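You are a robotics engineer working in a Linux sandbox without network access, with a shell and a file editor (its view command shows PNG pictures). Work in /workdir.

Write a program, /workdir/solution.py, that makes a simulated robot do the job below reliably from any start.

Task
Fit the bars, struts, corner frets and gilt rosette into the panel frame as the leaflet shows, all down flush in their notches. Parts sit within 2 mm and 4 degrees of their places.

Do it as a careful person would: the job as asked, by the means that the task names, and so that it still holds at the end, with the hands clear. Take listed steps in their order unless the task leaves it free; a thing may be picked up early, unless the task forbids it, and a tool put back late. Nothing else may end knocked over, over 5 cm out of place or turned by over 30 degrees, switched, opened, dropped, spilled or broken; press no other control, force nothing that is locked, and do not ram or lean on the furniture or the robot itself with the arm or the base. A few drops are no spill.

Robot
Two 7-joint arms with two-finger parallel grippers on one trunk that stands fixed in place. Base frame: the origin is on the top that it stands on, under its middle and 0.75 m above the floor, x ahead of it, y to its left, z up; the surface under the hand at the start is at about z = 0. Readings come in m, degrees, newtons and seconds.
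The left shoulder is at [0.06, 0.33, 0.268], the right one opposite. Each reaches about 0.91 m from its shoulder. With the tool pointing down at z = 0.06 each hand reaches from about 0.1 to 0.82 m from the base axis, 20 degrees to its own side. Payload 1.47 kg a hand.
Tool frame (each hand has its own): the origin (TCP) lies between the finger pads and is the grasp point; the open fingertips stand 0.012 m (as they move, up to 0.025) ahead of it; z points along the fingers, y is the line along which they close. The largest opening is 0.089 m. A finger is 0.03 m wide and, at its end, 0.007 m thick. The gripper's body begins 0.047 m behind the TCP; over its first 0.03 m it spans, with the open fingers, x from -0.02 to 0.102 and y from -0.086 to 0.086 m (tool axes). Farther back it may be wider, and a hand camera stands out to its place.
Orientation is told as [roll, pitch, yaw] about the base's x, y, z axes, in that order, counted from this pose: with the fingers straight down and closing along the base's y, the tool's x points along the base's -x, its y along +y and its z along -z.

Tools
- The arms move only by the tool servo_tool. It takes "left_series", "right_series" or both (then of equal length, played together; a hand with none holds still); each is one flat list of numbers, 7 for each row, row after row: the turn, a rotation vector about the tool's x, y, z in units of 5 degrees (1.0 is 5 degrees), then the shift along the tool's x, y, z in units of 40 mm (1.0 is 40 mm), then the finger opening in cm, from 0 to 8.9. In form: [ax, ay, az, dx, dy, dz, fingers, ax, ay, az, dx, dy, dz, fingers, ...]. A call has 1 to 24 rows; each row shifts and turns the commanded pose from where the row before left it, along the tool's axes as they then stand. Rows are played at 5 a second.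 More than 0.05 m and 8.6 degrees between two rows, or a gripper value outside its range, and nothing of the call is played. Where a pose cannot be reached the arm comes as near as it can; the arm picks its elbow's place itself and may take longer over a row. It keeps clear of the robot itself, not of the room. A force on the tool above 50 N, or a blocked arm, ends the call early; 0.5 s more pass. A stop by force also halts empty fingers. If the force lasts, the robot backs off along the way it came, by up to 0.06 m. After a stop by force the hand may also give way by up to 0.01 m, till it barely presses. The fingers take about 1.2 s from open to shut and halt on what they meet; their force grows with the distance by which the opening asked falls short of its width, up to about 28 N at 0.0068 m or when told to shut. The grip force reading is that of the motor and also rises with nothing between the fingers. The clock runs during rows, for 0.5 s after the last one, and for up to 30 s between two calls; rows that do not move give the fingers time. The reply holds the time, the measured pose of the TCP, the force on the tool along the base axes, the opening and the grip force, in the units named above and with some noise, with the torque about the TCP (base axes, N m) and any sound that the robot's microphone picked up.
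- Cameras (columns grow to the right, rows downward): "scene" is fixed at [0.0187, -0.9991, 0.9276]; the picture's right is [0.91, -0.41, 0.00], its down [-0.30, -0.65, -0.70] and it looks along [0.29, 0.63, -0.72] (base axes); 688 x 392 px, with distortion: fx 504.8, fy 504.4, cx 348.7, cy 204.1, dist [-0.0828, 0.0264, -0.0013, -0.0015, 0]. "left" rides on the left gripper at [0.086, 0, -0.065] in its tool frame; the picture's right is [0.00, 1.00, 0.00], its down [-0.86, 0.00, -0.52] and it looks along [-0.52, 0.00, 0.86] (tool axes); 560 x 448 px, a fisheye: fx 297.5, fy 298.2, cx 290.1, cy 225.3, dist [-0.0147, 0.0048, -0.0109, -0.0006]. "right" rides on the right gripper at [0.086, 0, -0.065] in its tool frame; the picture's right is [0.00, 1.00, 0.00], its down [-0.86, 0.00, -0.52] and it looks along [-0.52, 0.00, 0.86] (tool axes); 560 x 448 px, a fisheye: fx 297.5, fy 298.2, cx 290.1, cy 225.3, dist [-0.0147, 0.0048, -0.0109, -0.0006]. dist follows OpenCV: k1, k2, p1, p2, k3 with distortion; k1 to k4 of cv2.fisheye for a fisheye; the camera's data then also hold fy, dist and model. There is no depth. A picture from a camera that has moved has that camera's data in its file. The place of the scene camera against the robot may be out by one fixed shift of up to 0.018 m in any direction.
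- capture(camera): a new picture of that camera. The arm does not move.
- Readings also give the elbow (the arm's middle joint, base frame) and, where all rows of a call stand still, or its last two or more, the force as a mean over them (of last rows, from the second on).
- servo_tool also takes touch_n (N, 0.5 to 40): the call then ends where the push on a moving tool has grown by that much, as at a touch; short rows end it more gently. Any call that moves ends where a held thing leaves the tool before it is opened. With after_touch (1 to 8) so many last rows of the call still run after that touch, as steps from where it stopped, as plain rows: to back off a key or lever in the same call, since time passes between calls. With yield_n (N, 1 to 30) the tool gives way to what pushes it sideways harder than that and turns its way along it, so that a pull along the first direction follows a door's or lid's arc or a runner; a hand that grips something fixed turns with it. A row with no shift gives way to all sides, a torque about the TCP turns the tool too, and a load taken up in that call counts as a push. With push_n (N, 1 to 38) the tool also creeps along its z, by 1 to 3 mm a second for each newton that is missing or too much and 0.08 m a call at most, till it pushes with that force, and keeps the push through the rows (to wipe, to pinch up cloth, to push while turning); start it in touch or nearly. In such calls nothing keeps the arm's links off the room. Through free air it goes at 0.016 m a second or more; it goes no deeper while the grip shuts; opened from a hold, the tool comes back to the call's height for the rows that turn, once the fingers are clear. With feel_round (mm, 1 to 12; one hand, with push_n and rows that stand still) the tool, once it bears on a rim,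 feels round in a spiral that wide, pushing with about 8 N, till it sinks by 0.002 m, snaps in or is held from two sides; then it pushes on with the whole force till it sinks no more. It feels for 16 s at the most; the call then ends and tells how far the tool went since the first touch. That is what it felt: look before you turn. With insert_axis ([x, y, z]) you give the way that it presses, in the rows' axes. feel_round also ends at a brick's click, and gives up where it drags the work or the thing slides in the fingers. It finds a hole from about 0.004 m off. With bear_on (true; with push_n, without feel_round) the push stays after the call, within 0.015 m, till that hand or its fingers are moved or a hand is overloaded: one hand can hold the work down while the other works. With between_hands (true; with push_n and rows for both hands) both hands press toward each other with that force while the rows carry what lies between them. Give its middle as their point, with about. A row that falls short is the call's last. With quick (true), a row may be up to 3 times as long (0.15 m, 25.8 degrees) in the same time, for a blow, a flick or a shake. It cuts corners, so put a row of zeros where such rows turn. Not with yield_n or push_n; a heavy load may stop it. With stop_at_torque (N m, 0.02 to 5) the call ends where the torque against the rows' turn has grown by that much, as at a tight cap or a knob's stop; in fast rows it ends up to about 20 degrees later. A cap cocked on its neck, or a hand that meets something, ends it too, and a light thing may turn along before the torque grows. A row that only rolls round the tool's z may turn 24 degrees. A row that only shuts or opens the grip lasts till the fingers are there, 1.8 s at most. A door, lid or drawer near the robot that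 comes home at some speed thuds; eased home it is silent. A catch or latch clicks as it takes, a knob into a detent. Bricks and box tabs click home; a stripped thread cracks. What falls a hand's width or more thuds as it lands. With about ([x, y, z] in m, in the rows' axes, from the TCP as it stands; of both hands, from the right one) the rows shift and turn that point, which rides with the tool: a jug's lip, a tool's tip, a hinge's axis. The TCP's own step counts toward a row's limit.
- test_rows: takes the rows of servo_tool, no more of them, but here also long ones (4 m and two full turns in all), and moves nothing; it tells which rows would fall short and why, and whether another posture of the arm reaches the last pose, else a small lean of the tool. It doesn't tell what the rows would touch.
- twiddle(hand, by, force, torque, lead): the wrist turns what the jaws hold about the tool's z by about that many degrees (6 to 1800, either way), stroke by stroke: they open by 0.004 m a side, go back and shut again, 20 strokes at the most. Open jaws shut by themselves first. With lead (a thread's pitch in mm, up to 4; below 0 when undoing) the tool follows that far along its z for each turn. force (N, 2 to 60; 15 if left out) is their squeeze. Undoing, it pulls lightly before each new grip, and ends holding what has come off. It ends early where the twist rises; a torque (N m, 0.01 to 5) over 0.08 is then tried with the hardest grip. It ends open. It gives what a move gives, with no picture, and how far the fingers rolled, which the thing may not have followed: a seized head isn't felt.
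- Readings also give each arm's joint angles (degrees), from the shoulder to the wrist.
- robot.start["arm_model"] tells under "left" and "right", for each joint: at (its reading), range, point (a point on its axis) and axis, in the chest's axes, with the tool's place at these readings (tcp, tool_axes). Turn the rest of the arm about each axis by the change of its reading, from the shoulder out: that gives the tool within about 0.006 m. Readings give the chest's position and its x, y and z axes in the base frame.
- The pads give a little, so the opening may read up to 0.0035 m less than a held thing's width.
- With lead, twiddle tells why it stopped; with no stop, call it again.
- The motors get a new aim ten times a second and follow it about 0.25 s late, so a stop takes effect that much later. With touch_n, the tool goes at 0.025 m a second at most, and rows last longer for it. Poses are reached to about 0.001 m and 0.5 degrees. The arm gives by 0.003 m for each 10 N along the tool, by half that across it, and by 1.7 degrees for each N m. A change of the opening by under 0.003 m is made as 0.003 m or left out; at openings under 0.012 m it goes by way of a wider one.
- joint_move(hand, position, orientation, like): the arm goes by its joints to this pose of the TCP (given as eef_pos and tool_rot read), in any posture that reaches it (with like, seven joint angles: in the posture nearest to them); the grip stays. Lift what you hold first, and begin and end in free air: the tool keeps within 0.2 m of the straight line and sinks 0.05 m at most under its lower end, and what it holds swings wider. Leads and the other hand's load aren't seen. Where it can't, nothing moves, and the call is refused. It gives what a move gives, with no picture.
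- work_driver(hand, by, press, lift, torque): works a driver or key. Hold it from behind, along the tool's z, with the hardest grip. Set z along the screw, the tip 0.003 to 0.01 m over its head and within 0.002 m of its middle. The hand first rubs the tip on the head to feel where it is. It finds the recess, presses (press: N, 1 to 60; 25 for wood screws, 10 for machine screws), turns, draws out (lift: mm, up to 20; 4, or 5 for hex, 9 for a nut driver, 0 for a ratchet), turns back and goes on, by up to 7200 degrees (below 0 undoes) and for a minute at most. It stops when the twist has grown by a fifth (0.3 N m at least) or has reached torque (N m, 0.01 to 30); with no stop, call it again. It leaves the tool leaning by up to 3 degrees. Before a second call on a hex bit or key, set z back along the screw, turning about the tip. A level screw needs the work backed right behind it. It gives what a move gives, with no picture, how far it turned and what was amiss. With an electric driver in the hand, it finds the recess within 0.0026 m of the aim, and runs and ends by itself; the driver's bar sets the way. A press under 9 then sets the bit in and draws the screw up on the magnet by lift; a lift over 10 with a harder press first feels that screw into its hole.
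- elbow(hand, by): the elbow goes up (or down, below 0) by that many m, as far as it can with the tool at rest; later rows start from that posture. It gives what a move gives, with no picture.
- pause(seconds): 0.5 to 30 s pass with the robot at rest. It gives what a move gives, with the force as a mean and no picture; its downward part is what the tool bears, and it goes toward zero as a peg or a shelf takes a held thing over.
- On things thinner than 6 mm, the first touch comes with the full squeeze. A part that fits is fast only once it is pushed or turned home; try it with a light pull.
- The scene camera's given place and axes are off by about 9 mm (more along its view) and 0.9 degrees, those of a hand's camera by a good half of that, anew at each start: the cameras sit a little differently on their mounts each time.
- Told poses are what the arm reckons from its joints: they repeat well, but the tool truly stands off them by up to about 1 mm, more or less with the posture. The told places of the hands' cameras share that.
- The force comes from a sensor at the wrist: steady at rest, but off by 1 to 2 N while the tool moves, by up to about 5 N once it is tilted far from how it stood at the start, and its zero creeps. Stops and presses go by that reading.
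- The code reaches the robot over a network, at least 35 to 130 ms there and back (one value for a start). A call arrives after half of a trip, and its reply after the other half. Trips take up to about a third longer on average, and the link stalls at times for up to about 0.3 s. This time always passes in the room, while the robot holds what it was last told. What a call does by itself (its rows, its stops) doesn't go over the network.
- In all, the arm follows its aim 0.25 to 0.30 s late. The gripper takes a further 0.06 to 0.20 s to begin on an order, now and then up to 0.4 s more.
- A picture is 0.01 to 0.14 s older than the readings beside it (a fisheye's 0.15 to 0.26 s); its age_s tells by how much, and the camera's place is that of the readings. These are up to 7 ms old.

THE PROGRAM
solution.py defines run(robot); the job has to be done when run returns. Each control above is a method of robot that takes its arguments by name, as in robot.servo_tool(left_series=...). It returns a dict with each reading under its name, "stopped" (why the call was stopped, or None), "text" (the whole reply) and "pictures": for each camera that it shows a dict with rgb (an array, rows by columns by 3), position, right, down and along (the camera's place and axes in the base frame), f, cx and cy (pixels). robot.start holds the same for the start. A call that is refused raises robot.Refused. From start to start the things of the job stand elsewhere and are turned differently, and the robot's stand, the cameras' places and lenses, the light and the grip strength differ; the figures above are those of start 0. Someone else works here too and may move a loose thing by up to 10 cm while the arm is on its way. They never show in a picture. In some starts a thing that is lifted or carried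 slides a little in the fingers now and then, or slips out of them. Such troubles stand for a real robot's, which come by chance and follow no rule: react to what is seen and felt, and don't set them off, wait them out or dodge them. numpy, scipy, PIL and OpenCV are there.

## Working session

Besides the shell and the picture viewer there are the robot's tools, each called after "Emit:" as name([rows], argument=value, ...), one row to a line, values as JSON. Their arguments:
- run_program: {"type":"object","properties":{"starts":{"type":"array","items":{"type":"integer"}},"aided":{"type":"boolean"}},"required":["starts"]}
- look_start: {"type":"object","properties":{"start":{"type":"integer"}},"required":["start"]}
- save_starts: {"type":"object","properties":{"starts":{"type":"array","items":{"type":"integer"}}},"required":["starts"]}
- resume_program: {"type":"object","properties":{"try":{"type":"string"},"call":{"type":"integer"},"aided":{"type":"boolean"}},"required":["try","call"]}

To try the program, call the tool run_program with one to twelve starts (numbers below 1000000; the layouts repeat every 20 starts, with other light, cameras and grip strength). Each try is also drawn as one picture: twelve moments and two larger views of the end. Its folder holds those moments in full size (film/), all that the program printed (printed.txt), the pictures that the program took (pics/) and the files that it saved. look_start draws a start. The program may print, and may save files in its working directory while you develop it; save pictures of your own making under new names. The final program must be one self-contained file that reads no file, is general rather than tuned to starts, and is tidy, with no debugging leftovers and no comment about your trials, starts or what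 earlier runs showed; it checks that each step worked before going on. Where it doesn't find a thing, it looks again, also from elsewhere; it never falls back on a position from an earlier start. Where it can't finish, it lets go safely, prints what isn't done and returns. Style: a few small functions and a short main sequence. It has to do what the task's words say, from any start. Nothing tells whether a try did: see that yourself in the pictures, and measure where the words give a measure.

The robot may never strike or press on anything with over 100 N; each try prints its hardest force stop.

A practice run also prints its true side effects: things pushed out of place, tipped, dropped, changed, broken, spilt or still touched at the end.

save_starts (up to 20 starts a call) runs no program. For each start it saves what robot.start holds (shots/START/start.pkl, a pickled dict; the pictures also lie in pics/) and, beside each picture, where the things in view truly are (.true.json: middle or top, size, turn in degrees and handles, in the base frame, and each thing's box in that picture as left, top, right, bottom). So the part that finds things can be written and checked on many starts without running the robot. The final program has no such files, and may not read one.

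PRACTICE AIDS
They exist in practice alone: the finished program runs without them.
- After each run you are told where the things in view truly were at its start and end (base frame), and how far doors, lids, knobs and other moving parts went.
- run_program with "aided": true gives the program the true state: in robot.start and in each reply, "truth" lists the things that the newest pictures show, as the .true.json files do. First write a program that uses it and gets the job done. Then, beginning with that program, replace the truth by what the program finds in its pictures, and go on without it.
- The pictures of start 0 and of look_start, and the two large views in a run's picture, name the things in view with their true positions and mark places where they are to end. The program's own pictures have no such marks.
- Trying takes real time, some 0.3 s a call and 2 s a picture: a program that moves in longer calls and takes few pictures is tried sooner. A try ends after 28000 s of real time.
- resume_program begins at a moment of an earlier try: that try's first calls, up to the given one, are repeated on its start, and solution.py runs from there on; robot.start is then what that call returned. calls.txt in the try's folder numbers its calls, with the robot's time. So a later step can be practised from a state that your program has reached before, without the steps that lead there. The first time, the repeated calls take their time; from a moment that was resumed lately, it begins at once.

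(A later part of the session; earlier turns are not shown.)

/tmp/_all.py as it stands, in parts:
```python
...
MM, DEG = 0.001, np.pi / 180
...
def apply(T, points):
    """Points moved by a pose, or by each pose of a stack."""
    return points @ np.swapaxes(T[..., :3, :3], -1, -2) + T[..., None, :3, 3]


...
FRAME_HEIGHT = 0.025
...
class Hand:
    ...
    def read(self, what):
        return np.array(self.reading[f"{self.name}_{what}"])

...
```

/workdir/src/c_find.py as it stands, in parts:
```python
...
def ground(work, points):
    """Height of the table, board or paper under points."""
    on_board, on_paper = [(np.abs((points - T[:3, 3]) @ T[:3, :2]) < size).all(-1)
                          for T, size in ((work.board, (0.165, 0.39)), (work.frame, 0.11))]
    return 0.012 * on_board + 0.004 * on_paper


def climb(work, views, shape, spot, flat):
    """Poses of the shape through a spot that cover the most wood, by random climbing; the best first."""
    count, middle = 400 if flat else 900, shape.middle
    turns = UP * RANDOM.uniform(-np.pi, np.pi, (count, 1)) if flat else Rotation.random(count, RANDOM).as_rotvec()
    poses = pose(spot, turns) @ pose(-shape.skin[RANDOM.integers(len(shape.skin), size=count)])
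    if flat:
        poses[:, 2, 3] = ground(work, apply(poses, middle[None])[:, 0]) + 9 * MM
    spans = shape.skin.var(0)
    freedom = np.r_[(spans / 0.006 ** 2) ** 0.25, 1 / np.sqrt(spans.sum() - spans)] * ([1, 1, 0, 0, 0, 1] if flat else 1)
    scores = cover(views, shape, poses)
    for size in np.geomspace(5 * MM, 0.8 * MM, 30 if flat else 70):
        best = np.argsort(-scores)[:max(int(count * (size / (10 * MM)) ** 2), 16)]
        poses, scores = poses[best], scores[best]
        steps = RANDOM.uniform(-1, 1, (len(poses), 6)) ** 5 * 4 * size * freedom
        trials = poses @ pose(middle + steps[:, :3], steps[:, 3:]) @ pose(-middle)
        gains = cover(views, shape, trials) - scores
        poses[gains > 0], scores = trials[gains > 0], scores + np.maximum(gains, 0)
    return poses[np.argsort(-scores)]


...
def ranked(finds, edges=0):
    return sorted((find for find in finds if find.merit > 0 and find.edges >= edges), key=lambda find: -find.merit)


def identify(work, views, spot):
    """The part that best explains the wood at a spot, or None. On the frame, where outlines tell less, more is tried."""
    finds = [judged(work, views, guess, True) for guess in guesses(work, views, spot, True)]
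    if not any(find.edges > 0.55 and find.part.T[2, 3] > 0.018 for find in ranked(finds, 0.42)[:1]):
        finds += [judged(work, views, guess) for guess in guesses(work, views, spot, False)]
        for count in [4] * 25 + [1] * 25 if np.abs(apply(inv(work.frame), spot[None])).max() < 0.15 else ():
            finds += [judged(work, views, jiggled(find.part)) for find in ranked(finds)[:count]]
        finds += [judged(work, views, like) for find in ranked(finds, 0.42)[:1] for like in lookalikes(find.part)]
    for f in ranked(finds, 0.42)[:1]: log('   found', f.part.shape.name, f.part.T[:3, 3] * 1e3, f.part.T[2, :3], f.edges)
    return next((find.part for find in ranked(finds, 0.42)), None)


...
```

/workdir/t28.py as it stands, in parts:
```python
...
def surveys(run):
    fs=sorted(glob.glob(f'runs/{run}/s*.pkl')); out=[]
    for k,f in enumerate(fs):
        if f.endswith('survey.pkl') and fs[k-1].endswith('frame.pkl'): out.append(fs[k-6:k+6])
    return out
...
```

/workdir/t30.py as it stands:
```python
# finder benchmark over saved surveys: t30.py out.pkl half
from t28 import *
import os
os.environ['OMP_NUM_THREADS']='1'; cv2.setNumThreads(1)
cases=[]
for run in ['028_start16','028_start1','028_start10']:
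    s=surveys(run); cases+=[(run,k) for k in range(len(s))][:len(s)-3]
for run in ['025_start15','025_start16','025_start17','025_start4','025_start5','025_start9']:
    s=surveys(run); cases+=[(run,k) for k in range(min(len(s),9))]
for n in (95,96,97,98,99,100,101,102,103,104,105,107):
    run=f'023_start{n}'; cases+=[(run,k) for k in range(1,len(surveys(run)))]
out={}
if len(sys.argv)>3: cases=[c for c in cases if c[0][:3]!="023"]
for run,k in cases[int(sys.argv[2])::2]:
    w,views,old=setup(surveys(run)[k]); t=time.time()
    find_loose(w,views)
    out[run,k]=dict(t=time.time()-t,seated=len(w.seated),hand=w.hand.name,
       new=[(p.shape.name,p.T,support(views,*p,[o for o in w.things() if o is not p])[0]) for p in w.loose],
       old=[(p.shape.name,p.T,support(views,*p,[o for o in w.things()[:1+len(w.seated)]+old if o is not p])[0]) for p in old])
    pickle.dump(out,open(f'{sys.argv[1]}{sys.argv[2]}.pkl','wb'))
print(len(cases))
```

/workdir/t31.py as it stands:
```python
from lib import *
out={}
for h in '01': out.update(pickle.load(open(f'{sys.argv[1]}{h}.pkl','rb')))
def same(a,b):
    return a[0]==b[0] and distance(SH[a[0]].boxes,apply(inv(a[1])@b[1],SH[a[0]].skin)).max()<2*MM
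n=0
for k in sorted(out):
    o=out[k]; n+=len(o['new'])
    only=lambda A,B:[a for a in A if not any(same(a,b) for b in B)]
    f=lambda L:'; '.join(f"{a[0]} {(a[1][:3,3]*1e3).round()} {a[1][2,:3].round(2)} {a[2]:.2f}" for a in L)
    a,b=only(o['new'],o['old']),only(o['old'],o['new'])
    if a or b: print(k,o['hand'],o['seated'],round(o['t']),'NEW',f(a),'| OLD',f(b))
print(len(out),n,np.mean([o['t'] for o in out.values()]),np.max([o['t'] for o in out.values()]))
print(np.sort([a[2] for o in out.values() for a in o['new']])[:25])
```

```bash
cd /workdir; python3 - <<'E'
c=open('/workdir/src/c_find.py').read()
def rep(s,a,b):
    assert s.count(a)==1,a
    return s.replace(a,b)
c=rep(c,'''def climb(work''','''def on_frame(work, spot):
    return np.abs(apply(inv(work.frame), spot[None])).max() < 0.15


def climb(work''')
c=rep(c,'''        poses[:, 2, 3] = ground(work, apply(poses, middle[None])[:, 0]) + 9 * MM
''','''        poses[:, 2, 3] = ground(work, apply(poses, middle[None])[:, 0]) + 9 * MM
        poses[:count // 2 * on_frame(work, spot), 2, 3] = FRAME_HEIGHT + 18 * MM
''')
c=rep(c,'''    if not any(find.edges > 0.55 and find.part.T[2, 3] > 0.018 for find in ranked(finds, 0.42)[:1]):
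''','''    if on_frame(work, spot) or not any(find.edges > 0.55 and find.part.T[2, 3] > 0.018 for find in ranked(finds, 0.42)[:1]):
''')
c=rep(c,'''        for count in [4] * 25 + [1] * 25 if np.abs(apply(inv(work.frame), spot[None])).max() < 0.15 else ():
''','''        for count in [4] * 25 + [1] * 25 if on_frame(work, spot) else ():
''')
open('/workdir/src/c_find.py','w').write(c)
t=open('/workdir/t30.py').read()
t=t.replace("out={}\n","""for run in ['030_start5','030_start13','030_start16','030_start1','030_start10','030_start7','029_start1','029_start16']:
    cases+=[(run,k) for k in range(1,len(surveys(run)))]
out={}
""",1)
open('/workdir/t30.py','w').write(t)
E
export OMP_NUM_THREADS=1 OPENBLAS_NUM_THREADS=1; (python3 t30.py /tmp/bC 0 > /tmp/a 2>&1 & python3 t30.py /tmp/bC 1 > /tmp/b 2>&1; wait); cat /tmp/a /tmp/b; python3 t31.py /tmp/bC | sed 's/  */ /g' | grep -v "^('028_start1[06]\?', [0-9]*) .* OLD $"
```

```text
Still running in the background as job /tmp/bash_jobs.1000/0c20ce7ecc99 (pid 4445).
```

```bash
cd /workdir; pgrep -af t30; python3 t31.py /tmp/bC | sed 's/  */ /g' | grep -v "^('028_start1[06]\?', [0-9]*) .* OLD $" | cut -c1-260
```

```text
('025_start15', 8) right 8 39 NEW corner fret [262. 79. 45.] [-0.75 -0.01 0.66] 0.64 | OLD 
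('025_start4', 5) left 2 69 NEW bridging bar [368. 5. 43.] [ 0. -0. 1.] 0.61 | OLD bridging bar [359. 5. 43.] [0. 0. 1.] 0.70
('025_start5', 8) left 7 26 NEW strut [486. -72. 36.] [-0.37 0.93 -0.05] 0.67 | OLD 
('028_start1', 1) right 4 32 NEW corner fret [ 577. -358. 12.] [0. 0.41 0.91] 0.70 | OLD corner fret [ 581. -359. 9.] [0. 0. 1.] 0.44
('028_start1', 4) right 7 38 NEW strut [418. -44. 36.] [-0.36 -0.68 0.64] 0.71; corner fret [ 578. -359. 10.] [0. 0.41 0.91] 0.73 | OLD corner fret [ 581. -360. 9.] [0. 0. 1.] 0.43
('029_start1', 4) right 4 21 NEW corner fret [ 352. -221. 18.] [0.01 1. 0. ] 0.67 | OLD 
('029_start1', 5) right 4 23 NEW corner fret [ 352. -221. 17.] [ 0.01 1. -0. ] 0.60 | OLD 
('030_start5', 4) right 12 29 NEW rosette [376. -12. 43.] [-0. 0. 1.] 0.63 | OLD strut [376. -17. 43.] [-0. -0.02 1. ] 0.45
('030_start5', 5) left 12 27 NEW rosette [376. -13. 43.] [-0. 0. 1.] 0.58 | OLD strut [376. -8. 43.] [-0.01 -0.01 1. ] 0.45
161 738 27.76297616958618 68.5122549533844
[0.39 0.41 0.43 0.44 0.45 0.46 0.47 0.48 0.49 0.51 0.54 0.54 0.55 0.55 0.57 0.58 0.58 0.58 0.58 0.58 0.58 0.59 0.59 0.59 0.59]
```

```bash
cd /workdir; pkill -f t30.py; pkill -f t31.py; ls src; wc -l src/*; cat mk.sh; cat final.py
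```

```text
a_geom.py
b_view.py
c_find.py
d_hand.py
e_plan.py
exp1.py
exp2.py
exp3.py
exp4.py
exp5.py
exp6.py
exp7.py
exp8.py
f_job.py
z_debug.txt
  232 src/a_geom.py
  184 src/b_view.py
  175 src/c_find.py
  131 src/d_hand.py
  180 src/e_plan.py
   43 src/exp1.py
   31 src/exp2.py
   15 src/exp3.py
   47 src/exp4.py
   64 src/exp5.py
   53 src/exp6.py
   11 src/exp7.py
   81 src/exp8.py
  307 src/f_job.py
   15 src/z_debug.txt
 1569 total
cat src/[a-y]_*.py src/z_debug.txt > solution.py; python3 -c "import ast;ast.parse(open('/workdir/solution.py').read())"; wc -l solution.py
# builds the program without its debugging lines
import re,glob,ast,sys
s=''.join(open(f).read() for f in sorted(glob.glob('/workdir/src/[a-y]_*.py')))
s=re.sub(r'def firmness.*?\n\n\n','',s,flags=re.S)
keep=[l for l in s.split('\n') if not re.search(r'\b(log|shot)\(\'|DEBUG|^    new = inv',l)]
s='\n'.join(keep); ast.parse(s)
open(sys.argv[1] if len(sys.argv)>1 else '/workdir/solution.py','w').write(s); print(len(keep),'lines')
```

```bash
cd /workdir; python3 final.py /tmp/fin.py; sed -n 1,420p /tmp/fin.py
```

```text
1178 lines
"""Fit bars, struts, corner frets and rosette into the lattice panel frame.

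The hand cameras are calibrated on the frame. Parts are found by their outlines and measured by
their edges, then picked up, let into their notches by feel and checked, in the leaflet's order.
Poses are 4 x 4 matrices, lengths are metres; only the drawings of the parts are in millimetres.
"""
import itertools
from collections import namedtuple

import cv2
import numpy as np
from numpy.linalg import inv, norm
from scipy.spatial.transform import Rotation

MM, DEG = 0.001, np.pi / 180
UP = np.array([0.0, 0.0, 1.0])
DOWN = np.diag([-1.0, 1.0, -1.0, 1.0])


class Setback(Exception):
    """A step did not work out; the caller looks again and tries anew."""


# ---------------------------------------------------------------- poses

def pose(place=(0, 0, 0), turn=(0, 0, 0)):
    """The pose at a place with a rotation vector; a stack of either gives a stack of poses."""
    T = np.zeros(np.broadcast_shapes(np.shape(place), np.shape(turn))[:-1] + (4, 4))
    T[..., :3, :3], T[..., :3, 3], T[..., 3, 3] = Rotation.from_rotvec(turn).as_matrix(), place, 1
    return T


def spin(degrees):
    return pose(turn=UP * degrees * DEG)


def rotvec(T):
    return Rotation.from_matrix(T[..., :3, :3]).as_rotvec()


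def apply(T, points):
    """Points moved by a pose, or by each pose of a stack."""
    return points @ np.swapaxes(T[..., :3, :3], -1, -2) + T[..., None, :3, 3]


def nudge(T, step):
    """T shifted by step[:3] and turned about its own origin by step[3:], both in base axes."""
    T = T.copy()
    T[:3, :3] = Rotation.from_rotvec(step[3:]).as_matrix() @ T[:3, :3]
    T[:3, 3] += step[:3]
    return T


def raised(T, height):
    return pose(UP * height) @ T


def levelled(T, height):
    """The upright pose at that height nearest to T."""
    return pose([*T[:2, 3], height], UP * np.arctan2(T[1, 0], T[0, 0]))


def gap_between(A, B):
    """Distance and angle between two poses."""
    return norm(A[:3, 3] - B[:3, 3]), norm(rotvec(inv(A) @ B))


def shortest_turn(a, b):
    """Rotation vector that lays unit vector a onto unit vector b."""
    axis = np.cross(a, b)
    return axis / (norm(axis) + 1e-12) * np.arctan2(norm(axis), a @ b)


def wrapped(angle):
    return (angle + np.pi) % (2 * np.pi) - np.pi


# ---------------------------------------------------------------- shapes

def as_boxes(rows):
    """Rows (x0, x1, y0, y1, z0, z1) in mm as an array [box, low or high, axis]."""
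    return np.array(rows, float).reshape(-1, 3, 2).transpose(0, 2, 1) * MM


def distance(boxes, points):
    """Signed distance of points from a union of boxes."""
    best = np.full(points.shape[:-1], np.inf)
    for low, high in boxes:
        out = np.maximum(low - points, points - high)
        best = np.minimum(best, norm(np.maximum(out, 0), axis=-1) + np.minimum(out.max(-1), 0))
    return best


def hidden(boxes, T, eye, points):
    """Which points a thing at pose T hides from the eye."""
    start = apply(inv(T), eye[None])
    ray = (apply(inv(T), points) - start)[:, None] + 1e-12
    enter, leave = (boxes[:, 0] - start) / ray, (boxes[:, 1] - start) / ray
    near, far = np.minimum(enter, leave).max(-1), np.maximum(enter, leave).min(-1)
    return ((near < far) & (near < 1) & (far > 0)).any(-1)


def lattice(*axes):
    return np.stack(np.meshgrid(*axes, indexing="ij"), -1).reshape(-1, len(axes)).astype(float)


def spread(low, high, step):
    count = max(1, round((high - low) / step))
    return low + (np.arange(count) + 0.5) / count * (high - low)


def convex_edges(boxes, step):
    """Samples of the outer edges of a union of boxes: [sample, (point, along, outward), axis]."""
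    found = []
    for low, high in boxes:
        for a in range(3):
            along = np.eye(3)[a]
            quadrants = lattice(*[[0] if k == a else [-1, 1] for k in range(3)])
            points = lattice(*[spread(low[k] + MM, high[k] - MM, step) if k == a else [low[k], high[k]]
                               for k in range(3)])
            filled = distance(boxes, points[:, None] + 1e-5 * quadrants) < 0
            found += [(p, along, -quadrants[f][0]) for p, f in zip(points, filled) if f.sum() == 1]
    return np.array(found)


def skin(boxes, step):
    """Samples of the surface of a union of boxes, and their outward normals times their areas."""
    points, normals = [], []
    for (low, high), a, sign in itertools.product(boxes, range(3), (-1, 1)):
        face = lattice(*[[(low, high)[sign > 0][k]] if k == a else spread(low[k], high[k], step) for k in range(3)])
        outward, area = sign * np.eye(3)[a], np.prod(np.delete(high - low, a)) / len(face)
        face = face[distance(boxes, face + 1e-5 * outward) > 0]
        points, normals = points + list(face), normals + [outward * area] * len(face)
    return np.array(points), np.array(normals)


def rail(upper, lower):
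    """A stick 12 wide and 18 high along x, from the spans of its upper and its lower half."""
    return [(a, b, -6, 6, 0, 9) for a, b in upper] + [(a, b, -6, 6, -9, 0) for a, b in lower]


def notched(end, notches, width=12.8):
    marks = [-end] + [at + side * width / 2 for at in notches for side in (-1, 1)] + [end]
    return list(zip(marks[::2], marks[1::2]))


def quarters(rows, count):
    """The boxes together with their copies turned by quarter turns about z."""
    if count == 0:
        return []
    return rows + quarters([(-y1, -y0, x0, x1, z0, z1) for x0, x1, y0, y1, z0, z1 in rows], count - 1)


def pinch(x, y, turn, cost, width=12, z=4.5):
    """Two faces for the pads, width apart round (x, y, z); at turn 0 the fingers shut along y."""
    return Pinch(np.array([x, y, z]) * MM, spin(turn)[:3, 1], width * MM, cost)


def face_pinch(x, y, cost):
    """The top and the bottom face round (x, y), for a part that lies on its side."""
    return Pinch(np.array([x, y, 0]) * MM, UP, 18 * MM, cost)


Pinch = namedtuple("Pinch", "centre axis width cost")
Part = namedtuple("Part", "shape T")


class Shape:
    """A thing made of boxes, with its origin at the middle height of the finished lattice.

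    Places are where it belongs in the frame, twins the turns that leave it looking the same,
    overturns those that leave it looking nearly so, sides the ways it can lie half overturned,
    and tops the spots to press it home by.
    """

    def __init__(self, name, rows, rounded=(), pinches=(), places=(), symmetry=1, overturns=(), sides=(), tops=[(0, 0, 9)]):
        self.name, self.pinches, self.tops = name, pinches, np.array(tops) * MM
        self.boxes = as_boxes(list(rows) + list(rounded))
        edges = convex_edges(as_boxes(rows), 2.5 * MM)
        self.edges = edges[distance(as_boxes(rounded), edges[:, 0]) > 2 * MM]
        self.skin, self.normals = skin(self.boxes, 7 * MM)
        self.middle = self.skin.mean(0)
        self.places = [spin(turn) @ pose((x * MM, y * MM, 0)) for x, y, turn in places]
        self.twins = [spin(360 / symmetry * k) for k in range(symmetry)]
        self.overturns = [pose(turn=np.array(turn) * DEG) for turn in [(0, 0, 0), *overturns]]
        self.sides = [pose(UP * -3 * MM, np.array(turn) * DEG) for turn in sides]


def frame_shapes():
    """The frame, and the same with only the bold line where its walls meet the paper."""
    side = [(116, 128.2, -128.2, 128.2, -13, 9), (110, 116, -116, 116, -13, 0)]
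    side += [(110, 116, a, b, 0, 9) for a, b in notched(116, (-79, -42, 0, 42, 79), 13.2)]
    whole, bold = [Shape("frame", quarters(side, 4)) for _ in range(2)]
    whole.edges = whole.edges[whole.edges[:, 0, 2] > -7 * MM]
    foot = np.array([((0.11, y, -0.009), (0, 1, 0), (-1, 0, 0.1)) for y in spread(-0.107, 0.107, 2 * MM)])
    bold.edges = np.concatenate([foot @ spin(90 * k)[:3, :3].T for k in range(4)])
    whole.edges = np.concatenate([whole.edges, bold.edges])
    return whole, bold


FRAME, PAPER = frame_shapes()
FRAME_HEIGHT = 0.025
BOARD = as_boxes([(-900, 900, -900, 900, -90, -25), (-165, 165, -390, 390, -25, -13)])
BACKING = as_boxes([(-129, 129, -129, 129, -13, -9)])

ROLLS = [(90, 0, 0), (270, 0, 0), (180, 0, 0)]
BAR_ENDS = [pinch(s * way, 0, 0, cost) for s, cost in ((62, 4), (92, 9)) for way in (1, -1)]
BAR_ENDS += [face_pinch(s, 0, abs(s) / 12) for s in (21, -21, 64, -64, 92, -92)]
NOTCHED = Shape("notched bar", rail(notched(114.8, (-42, 0, 42)), [(-109.5, 109.5)]),
                pinches=[pinch(21, 0, 0, 0), pinch(-21, 0, 0, 0)] + BAR_ENDS,
                places=[(0, 42, 90), (0, 42, 270)], symmetry=2, overturns=ROLLS)
BRIDGING = Shape("bridging bar", rail(notched(114.8, [0]), notched(109.5, (-42, 42))),
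                 pinches=[pinch(15, 0, 0, 0), pinch(-15, 0, 0, 0)] + BAR_ENDS,
                 places=[(0, 42, 0), (0, 42, 180)], symmetry=2, overturns=ROLLS)
STRUT = Shape("strut", rail([(-35.8, 35.8)], [(-30.5, 30.5)]),
              pinches=[pinch(s, 0, 0, abs(s) / 8) for s in (0, -20, 20)] + [pinch(0, 0, 90, 2, 71.6)]
              + [face_pinch(s, 0, 1 + abs(s) / 8) for s in (0, -20, 20)],
              places=[(79, 0, turn) for turn in (0, 90, 180, 270)], symmetry=2, overturns=ROLLS)
FRET = Shape("corner fret", rail([(-6, 35.8)], [(-6, 30.5)]) + [(-6, 6, 6, 35.8, 0, 9), (-6, 6, 6, 30.5, -9, 0)],
             pinches=[p for s in (23.5, 27) for p in (pinch(s, 0, 0, s / 8 - 3), pinch(0, s, 90, s / 8 - 3))]
             + [pinch(14.9, 0, 90, 2, 41.8), pinch(0, 14.9, 0, 2, 41.8), pinch(14.9, 14.9, 45, 2, 59.1)]
             + [face_pinch(x, y, 1) for x, y in ((0, 0), (20, 0), (0, 20))],
             places=[(79, 79, turn) for turn in (0, 90, 180, 270)],
             overturns=[(127.28, 127.28, 0)], sides=[(90, 0, 0), (0, -90, 0)], tops=[(34, 0, 9), (0, 34, 9)])
ROSETTE = Shape("rosette", quarters(rail([(6, 41)], [(6, 35.5)]), 4) + rail([(-6, 6)], [(-6, 6)]),
                rounded=quarters([(10, 17, -10, 10, 9, 20)], 4) + [(-10, 10, -10, 10, 9, 22)],
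                pinches=[pinch(0, 0, turn, 0, 37, 15) for turn in (0, 45, 90, 135)]
                + [pinch(35 * x, 35 * y, 90 * y, 5) for x, y in ((1, 0), (0, 1), (-1, 0), (0, -1))],
                places=[(0, 0, 0)], symmetry=4, tops=[(0, 0, 22)])
ORDER = [NOTCHED, BRIDGING, STRUT, FRET, ROSETTE]
BARS, STICKS = ORDER[:2], ORDER[:3]


# ---------------------------------------------------------------- pictures

def sample(image, pixels):
    """The image's values at an array of pixels; zero outside it."""
    count = pixels.size // 2
    rows = np.resize(pixels.astype(np.float32), (count // 1000 + 1, 1000, 2))
    values = cv2.remap(image, rows, None, cv2.INTER_LINEAR).reshape(-1, *image.shape[2:])
    return values[:count].reshape(pixels.shape[:-1] + image.shape[2:])


def fingertip(opening):
    """How far the fingertips stand ahead of the TCP."""
    return np.interp(opening, np.array([0, 12, 30, 45, 65, 89]) * MM, [24.3, 25, 24.8, 23.4, 20, 12.3]) * MM


def gripper_outline(opening):
    """Boxes in the tool frame that cover what the hand camera sees of its own gripper."""
    inner, tip = opening / 2 / MM - 0.8, fingertip(opening) / MM
    rows = [(-16, 16, inner, inner + 9, -30, tip + 1), (-16, 16, inner, inner + 14, -30, tip - 15),
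            (-17, 18, inner, inner + 21, -60, tip - 39), (-17, 18, inner, 80, -60, tip - 50)]
    rows += [(x0, x1, -y1, -y0, z0, z1) for x0, x1, y0, y1, z0, z1 in rows]
    return as_boxes(rows + [(-30, 30, -70, 70, -60, -41)])


class View:
    """One picture of a hand camera, with the pose T that the camera truly had."""

    def __init__(self, picture, tool, opening, mount):
        self.lens, self.tool, self.opening = picture, tool, opening
        self.image = 16 * np.sqrt(picture["rgb"].astype(np.float32) + 3)
        axes = Rotation.from_matrix(np.array([picture[k] for k in ("right", "down", "along")]).T)
        self.told = pose(picture["position"], axes.as_rotvec())
        self.mount(mount)

    def mount(self, offset):
        """Take on the camera's offset from its told pose, and mask the gripper and the lens rim."""
        self.T = self.told @ pose(offset[:3], offset[3:])
        self.clear = np.zeros(self.image.shape[:2], np.float32)
        cv2.circle(self.clear, (round(self.lens["cx"]), round(self.lens["cy"])), round(self.lens["f"] * 0.98), 1, -1)
        self.clear[self.outline(gripper_outline(self.opening), self.tool)] = 0

    def pixel(self, points):
        lens = self.lens
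        q = (points - self.T[:3, 3]) @ self.T[:3, :3]
        radius = np.hypot(q[..., 0], q[..., 1]) + 1e-12
        angle = np.minimum(np.arctan2(radius, q[..., 2]), 1.3)
        scale = angle * np.polyval([*lens["dist"][::-1], 1], angle ** 2) / radius
        return np.stack([lens["f"] * scale * q[..., 0] + lens["cx"], lens["fy"] * scale * q[..., 1] + lens["cy"]], -1)

    def outline(self, boxes, T):
        """The pixels that boxes at pose T cover."""
        mask = np.zeros(self.image.shape[:2], np.uint8)
        for low, high in boxes:
            long = np.argmax(high - low)
            cuts = np.linspace(low[long], high[long], 2 + int((high - low)[long] / 0.02))
            for piece in zip(cuts, cuts[1:]):
                corners = lattice(*[piece if k == long else (low[k], high[k]) for k in range(3)])
                hull = cv2.convexHull((self.pixel(apply(T, corners)) * 16).astype(np.int32))
                cv2.fillConvexPoly(mask, hull, 1, shift=4)
        return mask > 0

    def flat(self, image, corner, size, step):
        """The picture as a map [x, y] of the level plane through corner."""
        cells = lattice(np.arange(size[0]), np.arange(size[1]), [0]).reshape(*size, 3)
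        return sample(image, self.pixel(corner + cells * step))


# ---------------------------------------------------------------- fitting edges

def measure(view, shape, T, reach, others=()):
    """Seek the shape's visible edges within reach pixels of where pose T puts them.

    Gives the edge points, the pixels that each moves across its edge per metre of shift,
    the offsets found in pixels, and how distinct each find is (0 to 1).
    """
    points = apply(T, shape.edges[:, 0])
    along, outward = shape.edges[:, 1] @ T[:3, :3].T, shape.edges[:, 2] @ T[:3, :3].T
    seen = np.nonzero(sample(view.clear, view.pixel(points)) > 0.99)[0]
    for other, at in [(shape, T), *others]:
        seen = seen[~hidden(other.boxes, at, view.T[:3, 3], points[seen] + 0.2 * MM * outward[seen])]
    if not len(seen):
        return np.zeros((0, 3)), np.zeros((0, 3)), np.zeros(0), np.zeros(0)
    points, pixels = points[seen], view.pixel(points[seen])
    slope = np.stack([(view.pixel(points + 1e-5 * axis) - pixels) / 1e-5 for axis in np.eye(3)], -1)
    tangent = np.einsum("nij,nj->ni", slope, along[seen])
    tangent /= norm(tangent, axis=1, keepdims=True)
    normal = tangent[:, ::-1] * [1, -1]
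    steps = np.arange(-reach - 1.5, reach + 1.6, 0.5)
    strip = normal[:, None, None] * steps[:, None, None] + tangent[:, None, None] * np.arange(-2, 3)[:, None]
    profile = sample(view.image, pixels[:, None, None] + strip).mean(2)
    slope, jump = np.einsum("ni,nij->nj", normal, slope), profile[:, 4:] - profile[:, :-4]
    change, boldness = norm(jump, axis=-1), 0.5
    if shape is PAPER:
        inward = np.sign(np.sum(slope * outward[seen], axis=1, keepdims=True))
        change, boldness = np.maximum(jump.sum(-1) * inward, 0), 2
    before, here, after, steps = change[:, :-2], change[:, 1:-1], change[:, 2:], steps[3:-3]
    merit = (here >= before) * (here > after) * here ** boldness * np.exp(-0.7 * (steps / reach) ** 2)
    best = np.arange(len(merit)), merit.argmax(1)
    before, here, after = before[best], here[best], after[best]
    offset = steps[best[1]] + 0.25 * np.clip((before - after) / np.minimum(before - 2 * here + after, -1e-6), -1, 1)
    weight = (merit[best] > 0) * here ** 2 / (here ** 2 + 15 ** 2)
    return points, slope, offset, weight


def levers(points, slope, centre):
    """Pixels of edge movement per shift and per turn about centre."""
    return np.c_[slope, np.cross(points - centre, slope)]


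def robust_step(A, offset, weight, so_far, sigma, reach):
    """Least squares that sheds outliers and keeps so_far + step within about sigma of zero."""
    step, stiffness = np.zeros(A.shape[1]), 1 / np.square(sigma)
    for slack in (1.0, 0.7, 0.5, 0.33, 0.33):
        w = 0.3 * weight / (1 + ((offset - A @ step) / (slack * reach)) ** 2) ** 2
        step = np.linalg.solve(A.T @ (A * w[:, None]) + np.diag(stiffness), A.T @ (w * offset) - stiffness * so_far)
    return step


def fit(views, shape, T, sigma, reaches, others=(), axes=np.eye(3)):
    """Refine pose T on the edges in the views; sigma is its freedom along and about the axes."""
    basis, total, start = np.kron(np.eye(2), axes), np.zeros(6), T
    for reach in reaches:
        points, slope, offset, weight = map(np.concatenate, zip(*[measure(v, shape, T, reach, others) for v in views]))
        total += robust_step(levers(points, slope, T[:3, 3]) @ basis, offset, weight, total, sigma, reach)
        T = nudge(start, basis @ total)
    return T


def support(views, shape, T, others=()):
    """The share of the visible edges that the pictures show where pose T puts them, and their number."""
    _, _, offset, weight = map(np.concatenate, zip(*[measure(v, shape, T, 2.5, others) for v in views]))
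    return np.sum(weight * np.exp(-0.5 * offset ** 2)) / max(len(weight), 1), len(weight)


def fit_mount(views, shape, frame, mount, reaches, seated):
    """Refine the camera's offset and the frame's pose together; each view may stray a little."""
    sigma = [0.008] * 3 + [0.01] * 3 + [0.02, 0.02, 1e-5, 1e-5, 1e-5, 0.1] + ([4e-4] * 3 + [1e-3] * 3) * len(views)
    total = np.r_[mount, np.zeros(len(sigma) - 6)]
    start = frame = levelled(frame, FRAME_HEIGHT)
    for reach in reaches:
        blocks = []
        for k, view in enumerate(views, 2):
            view.mount(total[:6])
            view.T = nudge(view.T, total[6 * k:6 * k + 6])
            points, slope, offset, weight = measure(view, shape, frame, reach, [(s, frame @ T) for s, T in seated])
            A = np.zeros((len(points), len(total)))
            A[:, 6 * k:6 * k + 6] = by_camera = -levers(points, slope, view.T[:3, 3])
            A[:, :6] = by_camera @ np.kron(np.eye(2), view.T[:3, :3])
            A[:, 6:12] = levers(points, slope, frame[:3, 3])
            blocks.append((A, offset, weight))
        total += robust_step(*map(np.concatenate, zip(*blocks)), total, sigma, reach)
        frame = nudge(start, total[6:12])
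    return levelled(frame, FRAME_HEIGHT), total[:6]


def spot_frame(view):
    """Rough pose of the frame, a pale square in a dark rim, or None."""
    step, size = 3 * MM, (261, 261)
    corner = np.r_[view.T[:2, 3] - 0.39, 0.02]
    shade = 2 * np.log(view.flat(view.image.mean(2), corner, size, step) + 1)
    clear = view.flat(view.clear, corner, size, step)
    cells = lattice(np.arange(-60, 61), np.arange(-60, 61), [0]) * step
    best = 0.3, None
    for turn in range(-45, 45, 3):
        sides = []
        for side in range(4):
            x, y = apply(spin(-turn - 90 * side), cells).T[:2].reshape(2, 121, 121)
            bands = [((abs(x - at) < 0.007) & (abs(y) < 0.1)).astype(np.float32) for at in (0.095, 0.119)]
            pale, dark = [cv2.filter2D(shade * clear, -1, b) / (cv2.filter2D(clear, -1, b) + 3) for b in bands]
            sides.append(pale - dark)
        contrast = np.min(sides, 0)
        cell = np.unravel_index(contrast.argmax(), size)
        if contrast[cell] > best[0]:
            best = contrast[cell], pose([*(corner[:2] + np.array(cell) * step), FRAME_HEIGHT]) @ spin(turn)
    return best[1]


# ---------------------------------------------------------------- finding parts

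Find = namedtuple("Find", "merit edges part")
RANDOM = np.random.default_rng(0)
SIGHTLINES = Rotation.random(500, RANDOM).apply(UP)
IN_SIGHT = {shape: np.array([~hidden(shape.boxes, np.eye(4), line, shape.skin + shape.normals) for line in SIGHTLINES])
            for shape in ORDER}


def paper_colour(view, frame):
```

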